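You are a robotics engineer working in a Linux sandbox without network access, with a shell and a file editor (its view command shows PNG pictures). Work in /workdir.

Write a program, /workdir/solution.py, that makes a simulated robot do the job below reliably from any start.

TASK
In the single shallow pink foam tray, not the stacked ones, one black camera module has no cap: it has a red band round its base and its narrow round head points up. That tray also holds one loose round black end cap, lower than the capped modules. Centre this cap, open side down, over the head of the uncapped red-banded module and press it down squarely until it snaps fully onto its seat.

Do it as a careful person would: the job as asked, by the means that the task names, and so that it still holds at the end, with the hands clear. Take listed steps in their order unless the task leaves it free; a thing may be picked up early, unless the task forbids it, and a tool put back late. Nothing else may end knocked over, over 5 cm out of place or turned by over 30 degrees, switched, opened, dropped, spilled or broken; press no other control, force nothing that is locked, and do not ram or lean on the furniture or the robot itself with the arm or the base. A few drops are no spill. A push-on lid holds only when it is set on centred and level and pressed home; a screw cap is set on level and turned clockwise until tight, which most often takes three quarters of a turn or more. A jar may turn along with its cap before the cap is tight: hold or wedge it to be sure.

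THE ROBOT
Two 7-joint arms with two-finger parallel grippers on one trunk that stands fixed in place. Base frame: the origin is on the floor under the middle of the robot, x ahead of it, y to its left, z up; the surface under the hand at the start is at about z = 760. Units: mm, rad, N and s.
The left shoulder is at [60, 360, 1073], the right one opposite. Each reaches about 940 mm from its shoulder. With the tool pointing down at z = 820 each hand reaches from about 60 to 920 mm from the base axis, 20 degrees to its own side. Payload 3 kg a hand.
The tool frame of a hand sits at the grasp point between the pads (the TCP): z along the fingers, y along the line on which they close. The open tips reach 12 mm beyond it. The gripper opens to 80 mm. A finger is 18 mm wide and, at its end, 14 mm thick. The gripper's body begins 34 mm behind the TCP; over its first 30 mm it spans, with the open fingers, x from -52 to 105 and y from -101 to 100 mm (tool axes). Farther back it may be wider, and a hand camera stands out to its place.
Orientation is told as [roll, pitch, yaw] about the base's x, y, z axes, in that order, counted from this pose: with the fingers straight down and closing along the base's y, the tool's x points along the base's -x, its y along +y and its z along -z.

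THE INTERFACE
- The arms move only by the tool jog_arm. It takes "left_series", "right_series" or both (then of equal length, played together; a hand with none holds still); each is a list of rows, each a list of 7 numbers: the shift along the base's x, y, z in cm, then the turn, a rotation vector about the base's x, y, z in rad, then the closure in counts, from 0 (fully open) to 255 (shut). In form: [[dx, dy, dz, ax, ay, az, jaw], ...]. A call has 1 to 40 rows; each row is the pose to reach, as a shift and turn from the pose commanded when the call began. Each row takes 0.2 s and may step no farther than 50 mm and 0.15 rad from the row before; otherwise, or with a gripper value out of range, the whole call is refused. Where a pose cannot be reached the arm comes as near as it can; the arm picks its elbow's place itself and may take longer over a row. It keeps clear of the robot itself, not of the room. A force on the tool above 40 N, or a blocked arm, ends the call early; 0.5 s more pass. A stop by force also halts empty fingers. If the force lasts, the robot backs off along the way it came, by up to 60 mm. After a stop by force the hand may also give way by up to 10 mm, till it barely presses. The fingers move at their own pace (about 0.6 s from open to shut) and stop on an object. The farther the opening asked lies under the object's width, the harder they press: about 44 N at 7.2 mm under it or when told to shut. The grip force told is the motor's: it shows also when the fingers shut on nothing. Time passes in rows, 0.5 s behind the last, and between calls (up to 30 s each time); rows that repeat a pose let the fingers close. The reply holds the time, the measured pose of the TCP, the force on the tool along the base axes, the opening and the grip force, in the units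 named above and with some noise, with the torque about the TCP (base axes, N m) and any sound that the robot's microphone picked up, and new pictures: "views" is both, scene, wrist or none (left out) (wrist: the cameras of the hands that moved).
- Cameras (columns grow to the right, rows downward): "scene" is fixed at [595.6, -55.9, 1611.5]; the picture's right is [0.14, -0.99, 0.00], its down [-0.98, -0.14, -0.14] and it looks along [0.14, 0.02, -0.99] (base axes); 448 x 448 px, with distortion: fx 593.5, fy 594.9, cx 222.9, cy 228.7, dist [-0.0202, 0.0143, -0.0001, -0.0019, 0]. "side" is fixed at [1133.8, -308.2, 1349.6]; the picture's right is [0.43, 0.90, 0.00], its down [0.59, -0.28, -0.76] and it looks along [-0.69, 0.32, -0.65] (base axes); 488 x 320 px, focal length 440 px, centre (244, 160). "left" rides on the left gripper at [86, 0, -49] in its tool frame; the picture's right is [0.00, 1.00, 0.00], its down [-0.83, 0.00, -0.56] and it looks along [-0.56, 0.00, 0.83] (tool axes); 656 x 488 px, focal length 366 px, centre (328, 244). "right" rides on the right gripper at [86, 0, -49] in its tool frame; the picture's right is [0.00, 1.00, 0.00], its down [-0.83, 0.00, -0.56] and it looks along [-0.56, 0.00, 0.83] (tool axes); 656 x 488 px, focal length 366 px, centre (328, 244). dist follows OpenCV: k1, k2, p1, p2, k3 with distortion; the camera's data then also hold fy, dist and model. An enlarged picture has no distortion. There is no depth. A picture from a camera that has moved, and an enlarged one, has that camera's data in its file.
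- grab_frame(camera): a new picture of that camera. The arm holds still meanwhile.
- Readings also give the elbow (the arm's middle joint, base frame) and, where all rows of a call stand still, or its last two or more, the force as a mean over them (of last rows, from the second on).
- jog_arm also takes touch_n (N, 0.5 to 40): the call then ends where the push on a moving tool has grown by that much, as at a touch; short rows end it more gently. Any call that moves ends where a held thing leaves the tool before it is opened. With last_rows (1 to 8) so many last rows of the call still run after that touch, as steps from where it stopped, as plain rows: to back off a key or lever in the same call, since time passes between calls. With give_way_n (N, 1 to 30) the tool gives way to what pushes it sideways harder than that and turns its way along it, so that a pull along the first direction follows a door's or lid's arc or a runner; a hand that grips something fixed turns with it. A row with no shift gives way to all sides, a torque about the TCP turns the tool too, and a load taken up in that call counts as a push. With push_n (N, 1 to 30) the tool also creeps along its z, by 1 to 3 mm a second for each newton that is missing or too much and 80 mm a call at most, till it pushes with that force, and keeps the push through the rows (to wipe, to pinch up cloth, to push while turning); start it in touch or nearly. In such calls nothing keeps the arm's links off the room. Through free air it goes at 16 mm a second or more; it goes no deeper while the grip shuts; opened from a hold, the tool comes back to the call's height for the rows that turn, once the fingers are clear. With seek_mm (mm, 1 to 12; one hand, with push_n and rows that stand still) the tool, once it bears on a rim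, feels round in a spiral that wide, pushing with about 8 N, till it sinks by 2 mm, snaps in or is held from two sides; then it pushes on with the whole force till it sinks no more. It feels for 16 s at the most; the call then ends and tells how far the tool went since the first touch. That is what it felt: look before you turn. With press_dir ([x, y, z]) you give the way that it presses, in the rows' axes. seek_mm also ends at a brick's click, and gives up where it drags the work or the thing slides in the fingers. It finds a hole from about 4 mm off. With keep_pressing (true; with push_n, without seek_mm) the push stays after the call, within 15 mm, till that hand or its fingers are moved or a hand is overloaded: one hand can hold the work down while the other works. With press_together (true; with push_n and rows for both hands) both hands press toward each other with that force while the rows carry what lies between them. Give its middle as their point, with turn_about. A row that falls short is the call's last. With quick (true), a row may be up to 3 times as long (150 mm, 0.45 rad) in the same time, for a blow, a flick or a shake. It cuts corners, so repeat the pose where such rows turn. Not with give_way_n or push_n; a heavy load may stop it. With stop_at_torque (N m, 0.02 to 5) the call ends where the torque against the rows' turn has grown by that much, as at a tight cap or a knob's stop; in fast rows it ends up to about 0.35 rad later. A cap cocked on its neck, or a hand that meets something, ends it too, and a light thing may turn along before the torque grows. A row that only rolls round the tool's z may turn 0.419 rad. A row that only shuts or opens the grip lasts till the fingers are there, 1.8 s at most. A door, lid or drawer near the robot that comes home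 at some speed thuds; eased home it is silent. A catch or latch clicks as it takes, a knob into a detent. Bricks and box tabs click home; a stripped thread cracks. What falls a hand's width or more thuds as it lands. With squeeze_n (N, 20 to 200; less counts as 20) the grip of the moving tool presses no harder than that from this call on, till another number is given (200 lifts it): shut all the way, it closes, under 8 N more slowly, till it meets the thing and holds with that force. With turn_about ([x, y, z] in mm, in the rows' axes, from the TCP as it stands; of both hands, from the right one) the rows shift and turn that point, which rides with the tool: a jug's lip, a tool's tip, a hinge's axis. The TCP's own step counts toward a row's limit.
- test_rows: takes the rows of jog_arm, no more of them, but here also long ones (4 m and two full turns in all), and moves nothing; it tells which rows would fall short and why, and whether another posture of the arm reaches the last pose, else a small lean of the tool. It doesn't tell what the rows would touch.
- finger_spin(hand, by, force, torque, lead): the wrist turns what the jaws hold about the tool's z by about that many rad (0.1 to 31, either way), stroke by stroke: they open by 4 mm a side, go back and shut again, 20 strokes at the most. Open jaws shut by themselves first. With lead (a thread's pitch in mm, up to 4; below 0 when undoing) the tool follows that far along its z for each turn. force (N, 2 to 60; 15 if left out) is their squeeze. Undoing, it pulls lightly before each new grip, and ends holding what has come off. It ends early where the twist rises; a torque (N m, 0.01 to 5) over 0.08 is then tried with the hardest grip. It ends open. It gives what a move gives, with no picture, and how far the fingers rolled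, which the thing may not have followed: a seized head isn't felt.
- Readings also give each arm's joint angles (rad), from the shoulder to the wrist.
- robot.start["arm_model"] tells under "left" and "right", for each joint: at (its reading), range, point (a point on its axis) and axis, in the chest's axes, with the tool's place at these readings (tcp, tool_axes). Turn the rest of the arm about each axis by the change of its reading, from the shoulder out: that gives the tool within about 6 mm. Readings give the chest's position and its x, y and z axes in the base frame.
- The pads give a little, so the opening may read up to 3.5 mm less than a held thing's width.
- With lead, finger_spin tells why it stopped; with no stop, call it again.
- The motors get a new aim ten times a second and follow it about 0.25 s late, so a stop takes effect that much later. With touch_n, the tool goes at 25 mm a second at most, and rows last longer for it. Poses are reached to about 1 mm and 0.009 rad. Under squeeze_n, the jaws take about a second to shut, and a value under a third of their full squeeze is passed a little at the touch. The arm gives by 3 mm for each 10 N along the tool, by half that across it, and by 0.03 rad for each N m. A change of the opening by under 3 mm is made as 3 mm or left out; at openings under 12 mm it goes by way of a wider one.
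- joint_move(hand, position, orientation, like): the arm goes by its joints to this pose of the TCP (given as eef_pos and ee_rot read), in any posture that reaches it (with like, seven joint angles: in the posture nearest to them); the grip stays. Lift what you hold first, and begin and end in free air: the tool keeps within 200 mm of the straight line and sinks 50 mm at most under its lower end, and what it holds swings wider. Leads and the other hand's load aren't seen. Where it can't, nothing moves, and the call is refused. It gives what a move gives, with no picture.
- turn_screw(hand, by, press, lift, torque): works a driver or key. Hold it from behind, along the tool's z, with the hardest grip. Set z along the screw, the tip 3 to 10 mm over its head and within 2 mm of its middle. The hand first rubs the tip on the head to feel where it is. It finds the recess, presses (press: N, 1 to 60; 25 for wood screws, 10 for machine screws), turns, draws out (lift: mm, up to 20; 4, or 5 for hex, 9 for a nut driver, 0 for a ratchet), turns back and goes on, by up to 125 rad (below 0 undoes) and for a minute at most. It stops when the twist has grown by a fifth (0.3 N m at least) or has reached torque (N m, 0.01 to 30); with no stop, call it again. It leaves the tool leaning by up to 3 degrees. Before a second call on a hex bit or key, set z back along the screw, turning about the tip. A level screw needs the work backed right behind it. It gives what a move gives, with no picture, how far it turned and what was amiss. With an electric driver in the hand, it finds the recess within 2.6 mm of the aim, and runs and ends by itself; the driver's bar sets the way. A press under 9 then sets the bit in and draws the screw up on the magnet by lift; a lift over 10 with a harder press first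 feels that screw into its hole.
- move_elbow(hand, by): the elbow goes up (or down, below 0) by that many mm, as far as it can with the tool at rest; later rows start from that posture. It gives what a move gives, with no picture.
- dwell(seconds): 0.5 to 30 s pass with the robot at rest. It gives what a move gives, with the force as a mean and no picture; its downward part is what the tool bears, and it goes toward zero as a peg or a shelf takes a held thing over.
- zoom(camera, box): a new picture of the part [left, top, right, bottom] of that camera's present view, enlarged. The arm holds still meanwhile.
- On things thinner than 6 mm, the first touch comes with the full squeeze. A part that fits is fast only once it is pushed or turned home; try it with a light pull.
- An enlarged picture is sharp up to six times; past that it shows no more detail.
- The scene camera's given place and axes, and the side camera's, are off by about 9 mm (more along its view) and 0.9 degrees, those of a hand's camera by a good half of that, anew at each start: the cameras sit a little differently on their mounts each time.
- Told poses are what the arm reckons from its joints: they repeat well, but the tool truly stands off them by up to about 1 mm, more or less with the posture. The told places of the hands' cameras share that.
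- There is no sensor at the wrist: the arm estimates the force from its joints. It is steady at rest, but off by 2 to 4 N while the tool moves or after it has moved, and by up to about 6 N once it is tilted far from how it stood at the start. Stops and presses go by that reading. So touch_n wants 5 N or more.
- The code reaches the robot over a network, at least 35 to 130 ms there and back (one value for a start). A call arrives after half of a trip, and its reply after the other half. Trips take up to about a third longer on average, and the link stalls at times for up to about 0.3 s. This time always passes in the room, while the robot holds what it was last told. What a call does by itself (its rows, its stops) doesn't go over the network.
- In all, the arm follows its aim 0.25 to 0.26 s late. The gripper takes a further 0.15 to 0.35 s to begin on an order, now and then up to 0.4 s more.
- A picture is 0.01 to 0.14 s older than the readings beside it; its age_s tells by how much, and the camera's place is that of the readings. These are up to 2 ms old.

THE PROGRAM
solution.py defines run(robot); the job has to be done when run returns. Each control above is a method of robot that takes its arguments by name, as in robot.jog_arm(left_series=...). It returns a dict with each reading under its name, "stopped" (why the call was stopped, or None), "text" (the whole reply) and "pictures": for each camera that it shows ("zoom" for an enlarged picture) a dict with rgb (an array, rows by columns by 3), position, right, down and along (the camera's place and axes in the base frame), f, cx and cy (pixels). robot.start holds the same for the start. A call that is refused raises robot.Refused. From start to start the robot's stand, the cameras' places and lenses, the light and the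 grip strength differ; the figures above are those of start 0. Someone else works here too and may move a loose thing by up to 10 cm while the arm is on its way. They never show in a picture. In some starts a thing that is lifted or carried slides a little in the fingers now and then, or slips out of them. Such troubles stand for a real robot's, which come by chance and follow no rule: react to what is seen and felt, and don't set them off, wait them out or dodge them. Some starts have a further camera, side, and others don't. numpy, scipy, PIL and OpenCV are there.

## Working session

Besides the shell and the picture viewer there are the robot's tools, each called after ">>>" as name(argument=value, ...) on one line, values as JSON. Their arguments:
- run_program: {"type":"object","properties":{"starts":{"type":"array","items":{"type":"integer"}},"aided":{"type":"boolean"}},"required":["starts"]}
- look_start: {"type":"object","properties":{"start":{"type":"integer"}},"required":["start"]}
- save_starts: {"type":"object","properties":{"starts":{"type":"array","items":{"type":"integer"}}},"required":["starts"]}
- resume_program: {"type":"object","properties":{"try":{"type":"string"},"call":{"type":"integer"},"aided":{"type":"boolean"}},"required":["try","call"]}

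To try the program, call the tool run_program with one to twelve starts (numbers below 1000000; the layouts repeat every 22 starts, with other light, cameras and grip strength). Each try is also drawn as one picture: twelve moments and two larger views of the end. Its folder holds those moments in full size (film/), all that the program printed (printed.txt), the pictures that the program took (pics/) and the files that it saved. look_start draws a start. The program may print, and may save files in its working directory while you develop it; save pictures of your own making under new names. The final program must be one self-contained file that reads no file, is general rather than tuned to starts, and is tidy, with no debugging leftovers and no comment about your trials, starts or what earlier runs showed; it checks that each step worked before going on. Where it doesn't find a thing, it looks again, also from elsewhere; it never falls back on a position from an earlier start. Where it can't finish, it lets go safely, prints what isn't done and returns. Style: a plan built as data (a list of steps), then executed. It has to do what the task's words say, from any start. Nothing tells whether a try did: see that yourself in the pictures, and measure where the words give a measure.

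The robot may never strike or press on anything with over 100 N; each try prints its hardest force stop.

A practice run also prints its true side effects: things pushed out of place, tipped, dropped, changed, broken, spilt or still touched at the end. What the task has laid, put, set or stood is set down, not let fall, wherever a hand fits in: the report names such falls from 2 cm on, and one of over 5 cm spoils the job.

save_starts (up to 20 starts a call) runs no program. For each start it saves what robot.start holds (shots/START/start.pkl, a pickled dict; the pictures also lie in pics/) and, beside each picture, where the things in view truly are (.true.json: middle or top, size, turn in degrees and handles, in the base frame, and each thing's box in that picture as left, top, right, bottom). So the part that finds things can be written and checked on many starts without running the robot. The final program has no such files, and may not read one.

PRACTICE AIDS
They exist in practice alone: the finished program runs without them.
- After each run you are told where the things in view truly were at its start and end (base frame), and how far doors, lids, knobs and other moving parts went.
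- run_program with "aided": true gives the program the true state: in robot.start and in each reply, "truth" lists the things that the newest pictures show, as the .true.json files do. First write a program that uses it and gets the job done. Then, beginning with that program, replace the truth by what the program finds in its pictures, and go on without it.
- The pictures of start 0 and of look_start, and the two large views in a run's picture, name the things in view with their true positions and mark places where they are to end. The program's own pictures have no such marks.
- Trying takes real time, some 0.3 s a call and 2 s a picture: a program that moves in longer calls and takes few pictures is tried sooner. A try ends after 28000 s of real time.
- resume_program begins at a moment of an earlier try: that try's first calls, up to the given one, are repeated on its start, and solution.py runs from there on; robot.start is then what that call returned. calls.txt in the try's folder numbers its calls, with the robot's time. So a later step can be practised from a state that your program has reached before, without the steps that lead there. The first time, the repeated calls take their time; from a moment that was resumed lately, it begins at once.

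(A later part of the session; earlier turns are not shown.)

```bash
cd /workdir && sed -n 480,1000p main.py
```

```text
def hand_points():
    """Points on the fingers, the gripper's body and the camera, in tool axes."""
    def block(xs, ys, zs):
        return np.stack(np.meshgrid(xs, ys, zs), axis=-1).reshape(-1, 3)

    finger = OPENING / 2 + np.array([0, 8, 16])
    return np.vstack([block((-9, 0, 9), np.r_[finger, -finger], (12, 4, -4, -12, -22)),
                      block(np.linspace(-52, 32, 10), np.linspace(-101, 101, 21), (-34,)),
                      block((-52, 32), np.linspace(-101, 101, 21), (-44, -54, -64)),
                      block(np.linspace(40, 105, 7), (-24, 0, 24), (-34,))])


@dataclass(frozen=True)
class Grip:
    """The hand leans outward along the heading, with its camera on the far side."""
    heading: float
    lean: float

    @property
    def turn(self):
        return Rotation.from_euler("xyz", [0, self.lean, self.heading + np.pi])

    @property
    def tip_drop(self):
        """How far the fingertips reach below the tool's point."""
        return TIP_LENGTH * np.cos(self.lean) + TIP_HALF_WIDTH * np.sin(self.lean)

    def tool_at(self, foot):
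        """Where the tool holds a cap with this foot, the fingertips just above the foot."""
        return foot + (self.tip_drop + 1.5) * UP

    def tips_at(self, point):
        """Where the tool is when the lowest edge of the fingertips is at this point."""
        lead = TIP_LENGTH * np.sin(self.lean) - TIP_HALF_WIDTH * np.cos(self.lean)
        return point + self.tip_drop * UP - lead * ahead(self.heading)


class TrayMap:
    """How high things stand around the two parts, from a picture taken straight down."""
    CELL, HALF, MARGIN = 2.0, 320, 4.0
    HAND = hand_points()

    def __init__(self, view, cap, module):
        self.middle = (cap + module) / 2
        self.grid = level_grid(self.middle, module[2], self.HALF, self.CELL)
        foam = view.foam(self.grid + HEAD_TOP * UP)[0]
        _, labels = cv2.connectedComponents(cv2.erode(foam.astype(np.uint8), np.ones((3, 3))))
        near = labels[(apart(self.grid, module) < 40) & (labels > 0)]
        if not len(near):
            raise Setback("the tray is not to be seen around the module")
        tray = np.zeros(foam.shape, np.uint8)
        own = labels == np.bincount(near).argmax()
        cv2.fillConvexPoly(tray, cv2.convexHull(cv2.findNonZero(own.astype(np.uint8))), 1)
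        parts = np.minimum(apart(self.grid, cap), apart(self.grid, module)) <= 19
        things = ~view.foam(self.grid + SEAT * UP)[0] & ~parts
        things = cv2.morphologyEx(things.astype(np.uint8), cv2.MORPH_OPEN, np.ones((3, 3))) > 0
        rim = self.grown(tray == 0, RIM_WIDTH - self.CELL)
        stacks = (labels > 0) & ~self.grown(tray, 10)
        self.heights = np.where(self.grown(things | rim, self.MARGIN), CLUTTER + 1, -np.inf)
        self.heights[self.grown(stacks, self.MARGIN)] = np.inf

    def grown(self, mask, by):
        return cv2.distanceTransform((mask == 0).astype(np.uint8), cv2.DIST_L2, 5) <= by / self.CELL

    def clear(self, points, floor, module=None):
        """Whether these points keep off everything, the module too if its foot is given."""
        cells = np.rint((points - self.middle + self.HALF)[:, :2] / self.CELL).astype(int)
        heights = self.heights[tuple(cells.clip(0, len(self.heights) - 1).T)]
        if module is not None:
            over_module = apart(points, module) < 13 + self.MARGIN
            heights = np.where(over_module, np.maximum(heights, CLUTTER), heights)
        return bool(np.all(points[:, 2] - floor > heights))

    def fits(self, grip, foot, floor, module=None):
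        return self.clear(grip.tool_at(foot) + (grip.turn * TOOL_DOWN).apply(self.HAND), floor, module)


# ------------------------------------------------------------------------------ the job

class Job:
    """The steps of the job, and what they have found out so far."""

    def __init__(self, robot):
        self.cameras = [HandCamera(Arm(robot, side)) for side in ("right", "left")]
        self.arm = self.idle = self.camera = self.look_points = self.map = self.grip = None
        self.index = {}          # part -> its place in the camera's calibration
        self.held = None         # foot of the held cap, in the camera's axes
        self.seat = None         # foot of the module, as last measured from close by
        self.over_head = False   # whether the cap is already over the module's head
        spots = dark_spots(View(robot.start["pictures"]["scene"]), FLOOR_GUESS)
        self.take_nearer_arm(spots[:2] or [np.r_[SWEEP[0], FLOOR_GUESS]])

    @property
    def cap(self):
        return self.camera.places[self.index[CAP]]

    @property
    def module(self):
        return self.camera.places[self.index[MODULE]]

    @property
    def stacked(self):
        return apart(self.cap, self.module) < 18

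    @property
    def held_foot(self):
        position, axes = self.camera.place()
        return position + axes @ self.held

    def cap_is_off(self):
        return not self.over_head

    def cap_is_held(self):
        return self.arm.holds

    def no_snap_heard(self):
        return "snap" not in self.arm.heard

    def lies_over_head(self, cap):
        return cap.foot[2] - self.seat[2] < SEAT + 3 and cap.tilt < np.radians(4)

    # Finding the parts

    def take_nearer_arm(self, spots):
        self.camera, other = sorted(self.cameras, key=lambda one: apart(spots, one.arm.shoulder).max())
        self.arm, self.idle, self.index = self.camera.arm, other.arm, {}
        sweep = [np.array([x, -y * self.arm.inward, FLOOR_GUESS]) for x, y in SWEEP]
        self.look_points = [np.mean(spots, axis=0)] + sweep

    def park_idle_arm(self):
        idle = self.idle
        rest = idle.shoulder + [350, -20 * idle.inward, 0]
        if apart(idle.position, rest) > 10:
            idle.move(at_height(idle.position, max(idle.position[2], LOOK_HEIGHT)))
            idle.move(rest)

    def identify(self, spots):
        """From close-ups of the spots: sightings (view, fit) of the module and of the loose cap."""
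        found, caps = {}, []
        for spot in spots:
            view = self.camera.close_up(spot, 24)
            cap = fit_tilted_cap(view, spot + 4 * UP, 9, 24)
            if not cap.good:
                module = fit_part(view, MODULE, spot, 9, 24)
            else:
                caps.append((view, cap))
                floor = self.module[2] if self.index else cap.foot[2] - SEAT
                module = best(fit_part(view, MODULE, at_height(cap.foot, floor), across, 0, cover=cap.foot)
                              for across in (3, 8))
            if module.good and band_share(view, module.foot) > 0.4:
                found[MODULE] = view, module
            if MODULE in found:
                foot = found[MODULE][1].foot
                for view, cap in caps:
                    if abs(cap.foot[2] - foot[2]) < SEAT / 2 or apart(cap.foot, foot) < 18:
                        return {**found, CAP: (view, cap)}
        return found

    def find_parts(self):
        arm, camera = self.arm, self.camera
        known = [(self.cap + self.module) / 2] if self.index else []
        for point in known + self.look_points:
            stand = at_height(point, LOOK_HEIGHT) - [110, 40 * arm.inward, 0]
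            while not arm.reaches(stand, Rotation.identity()):
                stand -= 10 * ahead(arm.bearing(stand))
            self.withdraw()
            arm.stand_upright(stand)
            arm.stand_upright(stand, yaw=0.0)
            spots = dark_spots(camera.whole(), camera.floor)
            found = self.identify([spot for spot in spots if apart(spot, arm.shoulder) < 950][:10])
            if len(found) == 2:
                self.index = {shape: camera.note(view, fit.foot, on_floor=shape is MODULE)
                              for shape, (view, fit) in found.items()}
                return
        raise Setback("the uncapped module and the loose cap were not both found")

    def check_arm(self):
        parts = [self.cap, self.module]
        way, other_way = (apart(parts, arm.shoulder).max() for arm in (self.arm, self.idle))
        if way > max(other_way + 10, EASY_REACH):
            self.take_nearer_arm(parts)
            raise Setback("the other arm is nearer to them")

    def sight_cap(self, across, deep):
        """Measure the resting cap anew, near where it was."""
        view = self.camera.close_up(self.cap, 17 + across)
        if self.stacked:
            fit = fit_tilted_cap(view, self.cap, across, deep)
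        else:
            fit = fit_part(view, CAP, self.cap, across, deep)
        if not fit.good:
            raise Setback("the cap is no longer where it was")
        self.camera.note(view, fit.foot, self.index[CAP])
        return fit

    def sight_module(self, guess, across, deep=4):
        """Measure the module anew, near this guess; tells whether it is there."""
        view = self.camera.close_up(guess, 17 + across)
        fit = fit_part(view, MODULE, guess, across, deep)
        band_in_view = apart(view.position, fit.foot) > 0.4 * (view.position[2] - fit.foot[2])
        if (fit.quality < 0.6 or abs(fit.foot[2] - self.module[2]) > deep
                or band_in_view and band_share(view, fit.foot) < 0.25):
            return False
        same_place = self.index[MODULE] if apart(fit.foot, self.module) <= deep else None
        self.index[MODULE] = self.camera.note(view, fit.foot, same_place, on_floor=True)
        return True

    def map_tray(self):
        middle = (self.cap + self.module) / 2
        grip = Grip(self.arm.bearing(middle), np.radians(30))
        self.arm.stand_upright(self.arm.aim, yaw=grip.heading + np.pi)
        self.arm.move(at_height(middle, LOOK_HEIGHT - 40) - 60 * ahead(grip.heading), grip.turn)
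        self.sight_cap(24, 20)
        if not self.stacked and not self.sight_module(self.module, 9, 10):
            raise Setback("the module is no longer where it was")
        self.map = TrayMap(self.camera.whole(), self.cap, self.module)

    # Picking the cap up

    def grip_for(self, foot, lean):
        """A grip with this lean that has reach and room for a cap at this foot, or None."""
        beside = self.module if apart(foot, self.module) >= 18 else None
        for swing in SWINGS:
            grip = Grip(self.arm.bearing(foot) + swing * self.arm.inward, lean)
            if (self.arm.reaches(grip.tool_at(foot), grip.turn)
                    and self.map.fits(grip, foot, self.module[2], beside)):
                return grip
        return None

    def first_grip(self, foot, leans):
        return next(filter(None, (self.grip_for(foot, lean) for lean in leans)), None)

    def leans_for_module(self):
        return [lean for lean in LEANS if self.grip_for(self.module + SEAT * UP, lean)]

    def choose_grip(self):
        """Best a grip whose lean also serves at the module; with another the cap is set down on the way."""
        leans = self.leans_for_module()
        if not leans:
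            raise Setback("the hand has no room or no reach at the module")
        grip = self.first_grip(self.cap, [*leans, *LEANS])
        if grip is None:
            raise Setback("the hand has no room or no reach at the cap")
        self.grip = grip

    def go_over_cap(self):
        arm, grip = self.arm, self.grip
        arm.jaw = jaw_for(OPENING)
        arm.move(grip.tool_at(self.cap) - 15 * ahead(grip.heading) + 110 * UP, grip.turn)
        self.sight_cap(5, 6)
        arm.move(grip.tool_at(self.cap) + CARRY * UP, step=25)
        cap, self.seat = self.sight_cap(4, 4), self.module
        self.over_head = self.stacked and self.lies_over_head(cap)
        if not self.stacked and self.cap[2] - self.module[2] > SEAT / 2:
            raise Setback("that cap does not lie on the tray's floor")

    def grasp_cap(self):
        arm, grip = self.arm, self.grip
        arm.move(grip.tool_at(self.cap) + 8 * UP, step=10)
        self.sight_cap(3, 3)
        if not self.stacked:
            touched = arm.feel_down(20, force=6)
            floor = arm.position[2] - grip.tip_drop
            if not touched or abs(floor - self.cap[2]) > 7:
                raise Setback("the fingers did not meet the tray's floor")
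            self.camera.note_floor(floor, self.index[CAP])
        arm.hop(grip.tool_at(self.cap) - arm.aim)
        position, axes = self.camera.place()
        self.held = (self.cap - position) @ axes
        arm.set_opening(0)
        if not 19 < arm.read("grip_width") < 28:
            arm.set_opening(OPENING)
            raise Setback("the fingers did not close on the cap")

    def see_held_cap(self, also=()):
        """A close-up of the cap in the fingers (and of further feet), and the cap's fit."""
        if not self.arm.holds:
            raise Setback("the cap slipped out of the fingers")
        view = self.camera.close_up([self.held_foot, *also], 18)
        cap = fit_tilted_cap(view, self.held_foot, 6, 6)
        if not cap.good or cap.tilt > np.radians(9):
            raise Setback("the cap sits askew in the fingers")
        self.held = view.local(cap.foot)
        return view, cap

    def lift_cap(self):
        start = self.arm.position
        self.arm.move(start + (self.module[2] + CARRY - self.cap[2]) * UP, step=8)
        view, cap = self.see_held_cap()
        if self.stacked and band_share(view, cap.foot - (SEAT + 1) * cap.axis) > 0.6:
            self.arm.feel_down(self.arm.position[2] - start[2] + 2, force=6)
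            self.over_head = True

    # Setting it on

    def carry_to(self, foot, grip):
        """Bring the held cap's foot to this place, with the hand on the grip's heading."""
        arm = self.arm
        swing = Rotation.from_rotvec((grip.turn * arm.aim_turn.inv()).as_rotvec() * UP)
        arm.move(foot + swing.apply(arm.position - self.held_foot), swing * arm.aim_turn, step=15)

    def go_to_module(self):
        """Go round the module to its near side, from where the camera sees past the cap."""
        for _ in range(3):
            grip = self.grip_for(self.module + SEAT * UP, self.grip.lean)
            if grip is None:
                raise Setback("the module is out of reach with this grip")
            side = np.sign((self.held_foot - self.module) @ ahead(grip.heading + np.pi / 2))
            for angle in (side * np.pi / 3, 0.0):
                self.carry_to(self.module + CARRY * UP - STAND_OFF * ahead(grip.heading - angle), grip)
            if self.sight_module(self.module, 4):
                self.grip, self.seat = grip, self.module
                return
            spots = dark_spots(self.camera.whole(), self.module[2])
            if not any(self.sight_module(spot, 7) for spot in spots[:4] if apart(spot, self.module) < 130):
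                break
        raise Setback("the module is no longer where it was")

    def measure_pair(self):
        """The held cap's fit, and its foot as seen from the module's."""
        view, cap = self.see_held_cap(also=[self.seat])
        module = fit_part(view, MODULE, self.seat, 3, 0, cover=cap.foot)
        if not module.good:
            raise Setback("the module is no longer under the cap")
        self.seat = module.foot
        return cap, cap.foot - module.foot

    def centre_cap(self, hover):
        """Hold the cap level with its foot at this offset from the module's; gives its height."""
        arm = self.arm
        self.see_held_cap()
        arm.hop(self.seat + hover + 2 * UP - self.held_foot)
        for attempt in range(16):
            cap, offset = self.measure_pair()
            if cap.tilt > np.radians(1 + 0.1 * attempt):
                level = tipped(cap.axis).inv()
                tool = self.seat + hover + 3 * UP + level.apply(arm.position - cap.foot)
                arm.move(tool, level * arm.aim_turn, step=5)
            elif apart(offset, hover) < 0.25 + 0.02 * attempt and abs(offset[2] - hover[2]) < 0.8:
                return offset[2]
            else:
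                arm.hop((hover - offset) * (0.7 if np.linalg.norm(hover - offset) < 1.5 else 1.0))
        raise Setback("the cap could not be centred over the head")

    def slips_over_head(self, height):
        """Lower the cap in small steps. The arm falls behind its aim if the rim lands on the head."""
        arm = self.arm
        for depth in (height - HEAD_TOP + 1.5, 1, 1, 1):
            if arm.feel_down(depth, force=6) or arm.position[2] - arm.aim[2] > 1:
                return False
        arm.feel_down(HEAD_TOP - 4.5 - SEAT, force=6)
        return True

    def set_cap_on(self):
        for aside in ASIDES:
            slipped = self.slips_over_head(self.centre_cap(np.r_[aside, HEAD_TOP + 1.8]))
            _, cap = self.see_held_cap()
            height = cap.foot[2] - self.seat[2]
            if self.lies_over_head(cap):
                self.over_head = True
                return
            if not slipped and abs(height - HEAD_TOP) < 1.5:
                self.seat = self.seat + (height - HEAD_TOP) * UP     # a touch on the head tells its height
            self.arm.move(self.arm.position + (HEAD_TOP + 3 - height) * UP, step=3)
        raise Setback("the cap does not go over the head")

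    # Pressing it home

    def press_held_cap(self):
        self.arm.press_down(HELD_PRESS)
        self.arm.set_opening(OPENING)

    def see_cap_on_module(self):
        """Raise the hand clear of the cap, and fit that."""
        home = self.seat + SEAT * UP
        self.arm.move(at_height(self.arm.position, self.grip.tool_at(home)[2] + 22))
        cap = fit_part(self.camera.close_up([self.seat, home], 22), CAP, home, 7, 5, axis=UP)
        if not cap.good or not self.lies_over_head(cap):
            raise Setback("the cap does not lie squarely over the head")
        return cap

    def press_with_fingertips(self):
        arm, cap = self.arm, self.see_cap_on_module()
        above = arm.position
        arm.set_opening(0)
        arm.move(self.grip.tips_at(cap.foot + (CAP_HEIGHT + 4) * UP), step=5)
        if not arm.feel_down(9, force=6):
            raise Setback("the fingertips did not meet the cap")
        for force in FINGERTIP_PRESSES:
            if self.no_snap_heard():
                arm.press_down(force)
        arm.move(above)
        arm.set_opening(OPENING)

    def check_seat(self):
        cap = self.see_cap_on_module()
        gap = cap.foot[2] - self.seat[2] - SEAT
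        print(f"cap {gap:+.1f} mm over its seat, tilted {np.degrees(cap.tilt):.1f} degrees, "
              f"{'no snap' if self.no_snap_heard() else 'snap'} heard")
        if gap > 0.8:
            self.arm.heard = ""
            raise Setback("the cap is not home")

    # Letting go

    def free_spot(self):
        """The nearest foot and grip for setting the cap down, best one that leads on to the module."""
        spots = level_grid(self.arm.position, self.module[2], 150, 15.0).reshape(-1, 3)
        disc = np.vstack([radius * ahead(np.arange(12) * np.pi / 6) for radius in (0, 9, 18)])
        leans, usable = self.leans_for_module(), []
        for spot in spots[np.argsort(apart(spots, self.arm.position))]:
            if apart(spot, self.module) > 55 and self.map.clear(spot + disc, spot[2]):
                grip = self.grip_for(spot, self.grip.lean)
                if grip and all(self.first_grip(spot + aside, leans) for aside in disc[12:24:3]):
                    return spot, grip
                usable += [(spot, grip)] if grip else []
        return usable[0] if usable else (self.cap, self.grip)

    def carry_to_free_spot(self):
        spot, grip = self.free_spot()
        self.arm.move(self.arm.position + (spot[2] + CARRY - self.held_foot[2]) * UP, step=5)
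        self.carry_to(spot + CARRY * UP, grip)
        self.carry_to(spot + 10 * UP, grip)

    def set_cap_down(self):
        self.arm.feel_down(CARRY + 10, force=5)
        self.arm.move(self.arm.position + UP)

    def open_fingers(self):
        self.arm.set_opening(OPENING)

    def wait(self):
        self.arm.stand_still()

    def withdraw(self):
        arm = self.arm
        rise = LOOK_HEIGHT - 60 - arm.position[2]
        if rise > 5:
            end = arm.position + rise * (UP - 0.3 * ahead(arm.bearing(arm.position)))
            arm.move(arm.position + min(25, rise) * UP, step=10)
            arm.move(end)


class Step(NamedTuple):
    name: str
    action: Callable
    needed: Callable = lambda job: True


PLAN = [
    Step("park the idle arm", Job.park_idle_arm),
    Step("find the module and the loose cap", Job.find_parts),
    Step("keep to this arm", Job.check_arm),
    Step("map the tray from above", Job.map_tray),
    Step("choose a grip", Job.choose_grip),
    Step("go over the cap", Job.go_over_cap),
    Step("grasp the cap", Job.grasp_cap, Job.cap_is_off),
    Step("lift the cap", Job.lift_cap, Job.cap_is_off),
    Step("carry the cap to the module", Job.go_to_module, Job.cap_is_off),
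    Step("centre the cap and set it over the head", Job.set_cap_on, Job.cap_is_off),
    Step("press the cap home and open the fingers", Job.press_held_cap, Job.cap_is_held),
    Step("press the cap home with the fingertips", Job.press_with_fingertips, Job.no_snap_heard),
    Step("confirm that the cap is seated", Job.check_seat),
]

LET_GO = [
    Step("come to rest", Job.wait),
    Step("carry the cap to free floor", Job.carry_to_free_spot, Job.cap_is_held),
    Step("set the cap down", Job.set_cap_down, Job.cap_is_held),
    Step("open the fingers", Job.open_fingers, Job.cap_is_held),
    Step("take the hand away", Job.withdraw),
]


def run(robot):
    job = Job(robot)

    def works(step):
        try:
            if step.needed(job):
                step.action(job)
            return True
        except (Setback, robot.Refused, ValueError) as setback:
            print(f"could not {step.name}: {setback}")
            return False

    for _ in range(ROUNDS):
        done = all(works(step) for step in PLAN)
        for step in LET_GO:
            works(step)
        if done:
            print("done: the cap is snapped onto the red-banded module")
            return
    print("not done: the cap is not known to be snapped onto the red-banded module")
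```

```bash
cd /workdir && ls runs | tail -8 && cat runs/032_start17/printed.txt | head -40 && ls runs/032_start17 && cat dev/scen.py && cat dev/mk.py && cat dev/pic.py
```

```text
031_start15
031_start20
031_start22
031_start23
032_start12
032_start13
032_start16
032_start17
scenario ('drop_end', -22.5, 13, 28)
LANDED [([752.0, -98.0, 778.0], 0), ([774.0, -29.0, 774.0], 0)]
could not centre the cap and set it over the head: the cap slipped out of the fingers
could not centre the cap and set it over the head: the cap sits askew in the fingers
could not centre the cap and set it over the head: the cap sits askew in the fingers
could not centre the cap and set it over the head: the cap sits askew in the fingers
could not centre the cap and set it over the head: the cap sits askew in the fingers
could not carry the cap to free floor: a move was stopped (stopped in row 7 (left hand): the held thing left the tool; the commanded pose is now the measured one)
could not carry the cap to the module: a move was stopped (stopped in row 4 (left hand): the held thing left the tool; the commanded pose is now the measured one)
could not find the module and the loose cap: the uncapped module and the loose cap were not both found
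could not find the module and the loose cap: the uncapped module and the loose cap were not both found
not done: the cap is not known to be snapped onto the red-banded module
calls.txt
detail.txt
film
film.png
log.pkl
pics
printed.txt
solution.py


# ---- development scenarios
ONCE=set()
def once(k):
    if k in ONCE: return False
    ONCE.add(k); return True
def after(name,f):
    i=[n for n,s in enumerate(PLAN) if s.name.startswith(name)][0]
    PLAN.insert(i+1,Step('DEV '+f.__name__,f,lambda job: once(f)))
def visit(job):
    g=Grip(job.arm.bearing(job.module),np.radians(22))
    job.arm.move(g.tool_at(job.module)+110*UP,g.turn); job.arm.move(g.tool_at(job.module)+45*UP); job.arm.stand_still(); job.arm.move(g.tool_at(job.module)+150*UP)
def drop(job):
    job.arm.set_opening(36); job.arm.set_opening(0)
def drop_at(out,side,h=21.5):
    def dropper(job):
        hd=job.grip.heading
        job.centre_cap(np.r_[0,0,21.5]); job.arm.hop(out*ahead(hd)+side*ahead(hd+np.pi/2)+(h-21.5)*UP); drop(job)
    return dropper
def setup(name,*a):
    global EASY_REACH, LEANS
    if name=='visit': after('map the tray',visit)
    if name=='drop': after('lift the cap',drop)
    if name=='drop_at': after('carry the cap to the module',drop_at(*a))
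    if name=='weak':
        def weak(job): job.arm.move(job.arm.position+3*UP); job.arm.set_opening(OPENING); job.check_seat()
        after('centre the cap',weak)
    if name=='done':
        def again(job): raise Setback('DEV again')
        after('press the cap',again)
    if name=='lean': LEANS=np.radians(a)
    if name=='shift':
        def shift(job):
            i=job.index[CAP if a[0]=='cap' else MODULE]; d=np.r_[a[1],a[2],0]; job.camera.places[i]=job.camera.places[i]+d
            job.camera.sightings=[(k,(t[0]+d,t[1]) if k==i else t,l) for k,t,l in job.camera.sightings]
        after(a[3],shift)
    if name=='pivot':
        def pivot(job):
            hd=job.grip.heading; job.centre_cap(np.r_[0,0,21.5]); job.arm.hop(a[0]*ahead(hd)); job.arm.feel_down(9,force=12); job.arm.move(job.arm.position+8*UP)
        after('carry the cap to the module',pivot)
    if name=='reloc':
        def reloc(job):
            arm=job.arm; p0,t0=arm.aim,arm.aim_turn; jaw=arm.jaw
            src=at_height(job.cap if a[0]=='cap' else job.module,768); dst=src+np.r_[a[1],a[2],0]
            for lean in np.radians([14,18,22,26,30,34,38,42,46]):
                g1,g2=Grip(arm.bearing(src),lean),Grip(arm.bearing(dst),lean)
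                if arm.reaches(g1.tool_at(src),g1.turn) and arm.reaches(g2.tool_at(dst)+5*UP,g2.turn): break
            up=(6 if a[0]=='mod' else 1)*UP
            arm.jaw=jaw_for(44); arm.move(g1.tool_at(src)+60*UP,g1.turn); arm.move(g1.tool_at(src)+up,step=10); arm.set_opening(0)
            arm.move(arm.aim+26*UP,step=10); arm.move(g2.tool_at(dst)+up+26*UP,g2.turn,step=15); arm.move(g2.tool_at(dst)+up+.5*UP,step=5); arm.set_opening(40)
            arm.move(arm.aim+50*UP,step=15); arm.jaw=jaw; arm.move(p0,t0)
        after(a[3],reloc)
    if name=='direct':
        def direct(job):
            g=job.grip; p=job.cap if a[0]=='cap' else job.module; p0,t0=job.arm.aim,job.arm.aim_turn
            job.arm.move(g.tool_at(p)+42*UP-15*ahead(g.heading),g.turn); job.arm.move(p0,t0)
        after('choose a grip',direct)
    if name=='arm':
        init=Job.__init__
        def arm(self,robot):
            init(self,robot); p=self.look_points; self.take_nearer_arm([np.r_[700,a[0]*300,768]]); self.look_points=p
        Job.__init__=arm
    if name=='slip_side':
        def slip_side(job):
            aside=unit(at_height(job.held_foot-job.seat,0)); job.see_held_cap(); job.arm.hop(job.seat+a[0]*aside+a[1]*UP-job.held_foot); drop(job)
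        after('carry the cap to the module',slip_side)
    if name=='tumbles':
        global ROUNDS
        ROUNDS=len(a[0])*2+3; todo=list(a[0])
        def tumbles(job):
            global TIP_OFF,TIP_GAP
            if not todo: TIP_OFF,TIP_GAP=13,1; return
            if job.cap_is_upturned(): TIP_OFF,TIP_GAP=todo.pop(0)
            else: TIP_OFF,TIP_GAP=14,9
            try: job.tip_cap_over()
            finally:
                job.withdraw(); job.arm.robot.grab_frame(camera='scene'); job.camera.whole(); D('TUMBLE',job.cap_is_upturned(),TIP_OFF,TIP_GAP,truth(job.arm.robot))
        i=[n for n,s in enumerate(PLAN) if s.name.startswith('carry the cap to the module')][0]
        PLAN.insert(i+1,Step('DEV tumbles',tumbles))
    if name=='drop_end':
        def drop_end(job):
            hd=job.grip.heading; job.see_held_cap(); job.arm.hop(job.seat+a[0]*ahead(hd)+a[1]*ahead(hd+np.pi/2)+a[2]*UP-job.held_foot); drop(job); job.withdraw(); job.camera.whole()
            print('LANDED',truth(job.arm.robot))
            if a[3:] and truth(job.arm.robot)[-1][1]>70: PLAN[:]=[]; raise Setback('x')
        after('carry the cap to the module',drop_end)
    if name=='easy': EASY_REACH=a[0]
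    if name=='weak2':
        def weak2(job): job.arm.move(job.arm.position+3*UP); job.arm.set_opening(OPENING)
        after('centre the cap',weak2)
    if name=='deaf':
        def deaf(job): job.arm.heard=''
        after('press the cap',deaf)
_run0=run
def run(robot):
    key=min(KEYS,key=lambda k:np.linalg.norm(np.subtract(KEYS[k],robot.start['right_eef_pos'])))
    print('scenario',SCEN[key])
    for s in SCEN[key] if isinstance(SCEN[key],list) else [SCEN[key]]: setup(*s)
    PLAN[:]=[_wrap(*p) if p.name.startswith('DEV') else p for p in PLAN]
    _run0(robot)
import sys,pickle
scen=eval(sys.argv[1])
keys={k:pickle.load(open(f'shots/{k}/start.pkl','rb'))['right_eef_pos'] for k in scen}
open('solution.py','w').write(open('main.py').read()+open('dev/scen.py').read()+f'KEYS={keys}\nSCEN={scen}\n'+open('dev/spy.py').read())
"""pic.py RUN n1 n2 ... : contact sheet of the pictures of these calls -> dev/a.png"""
import pickle,sys,numpy as np,cv2
st,L=pickle.load(open(sys.argv[1]+'/log.pkl','rb'))
ims=[]
for n in map(int,sys.argv[2:]):
    p=list(L[n-1][2]['pictures'].values())[0]; im=cv2.resize(np.ascontiguousarray(p['rgb'][...,::-1]),(492,366),interpolation=cv2.INTER_AREA)
    cv2.putText(im,f'{n} {L[n-1][0]}',(5,18),0,.6,(0,255,255),2); ims.append(im)
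c=3 if len(ims)>4 else 2
while len(ims)%c: ims.append(ims[0]*0)
cv2.imwrite('dev/a.png',np.vstack([np.hstack(ims[i:i+c]) for i in range(0,len(ims),c)]))
```

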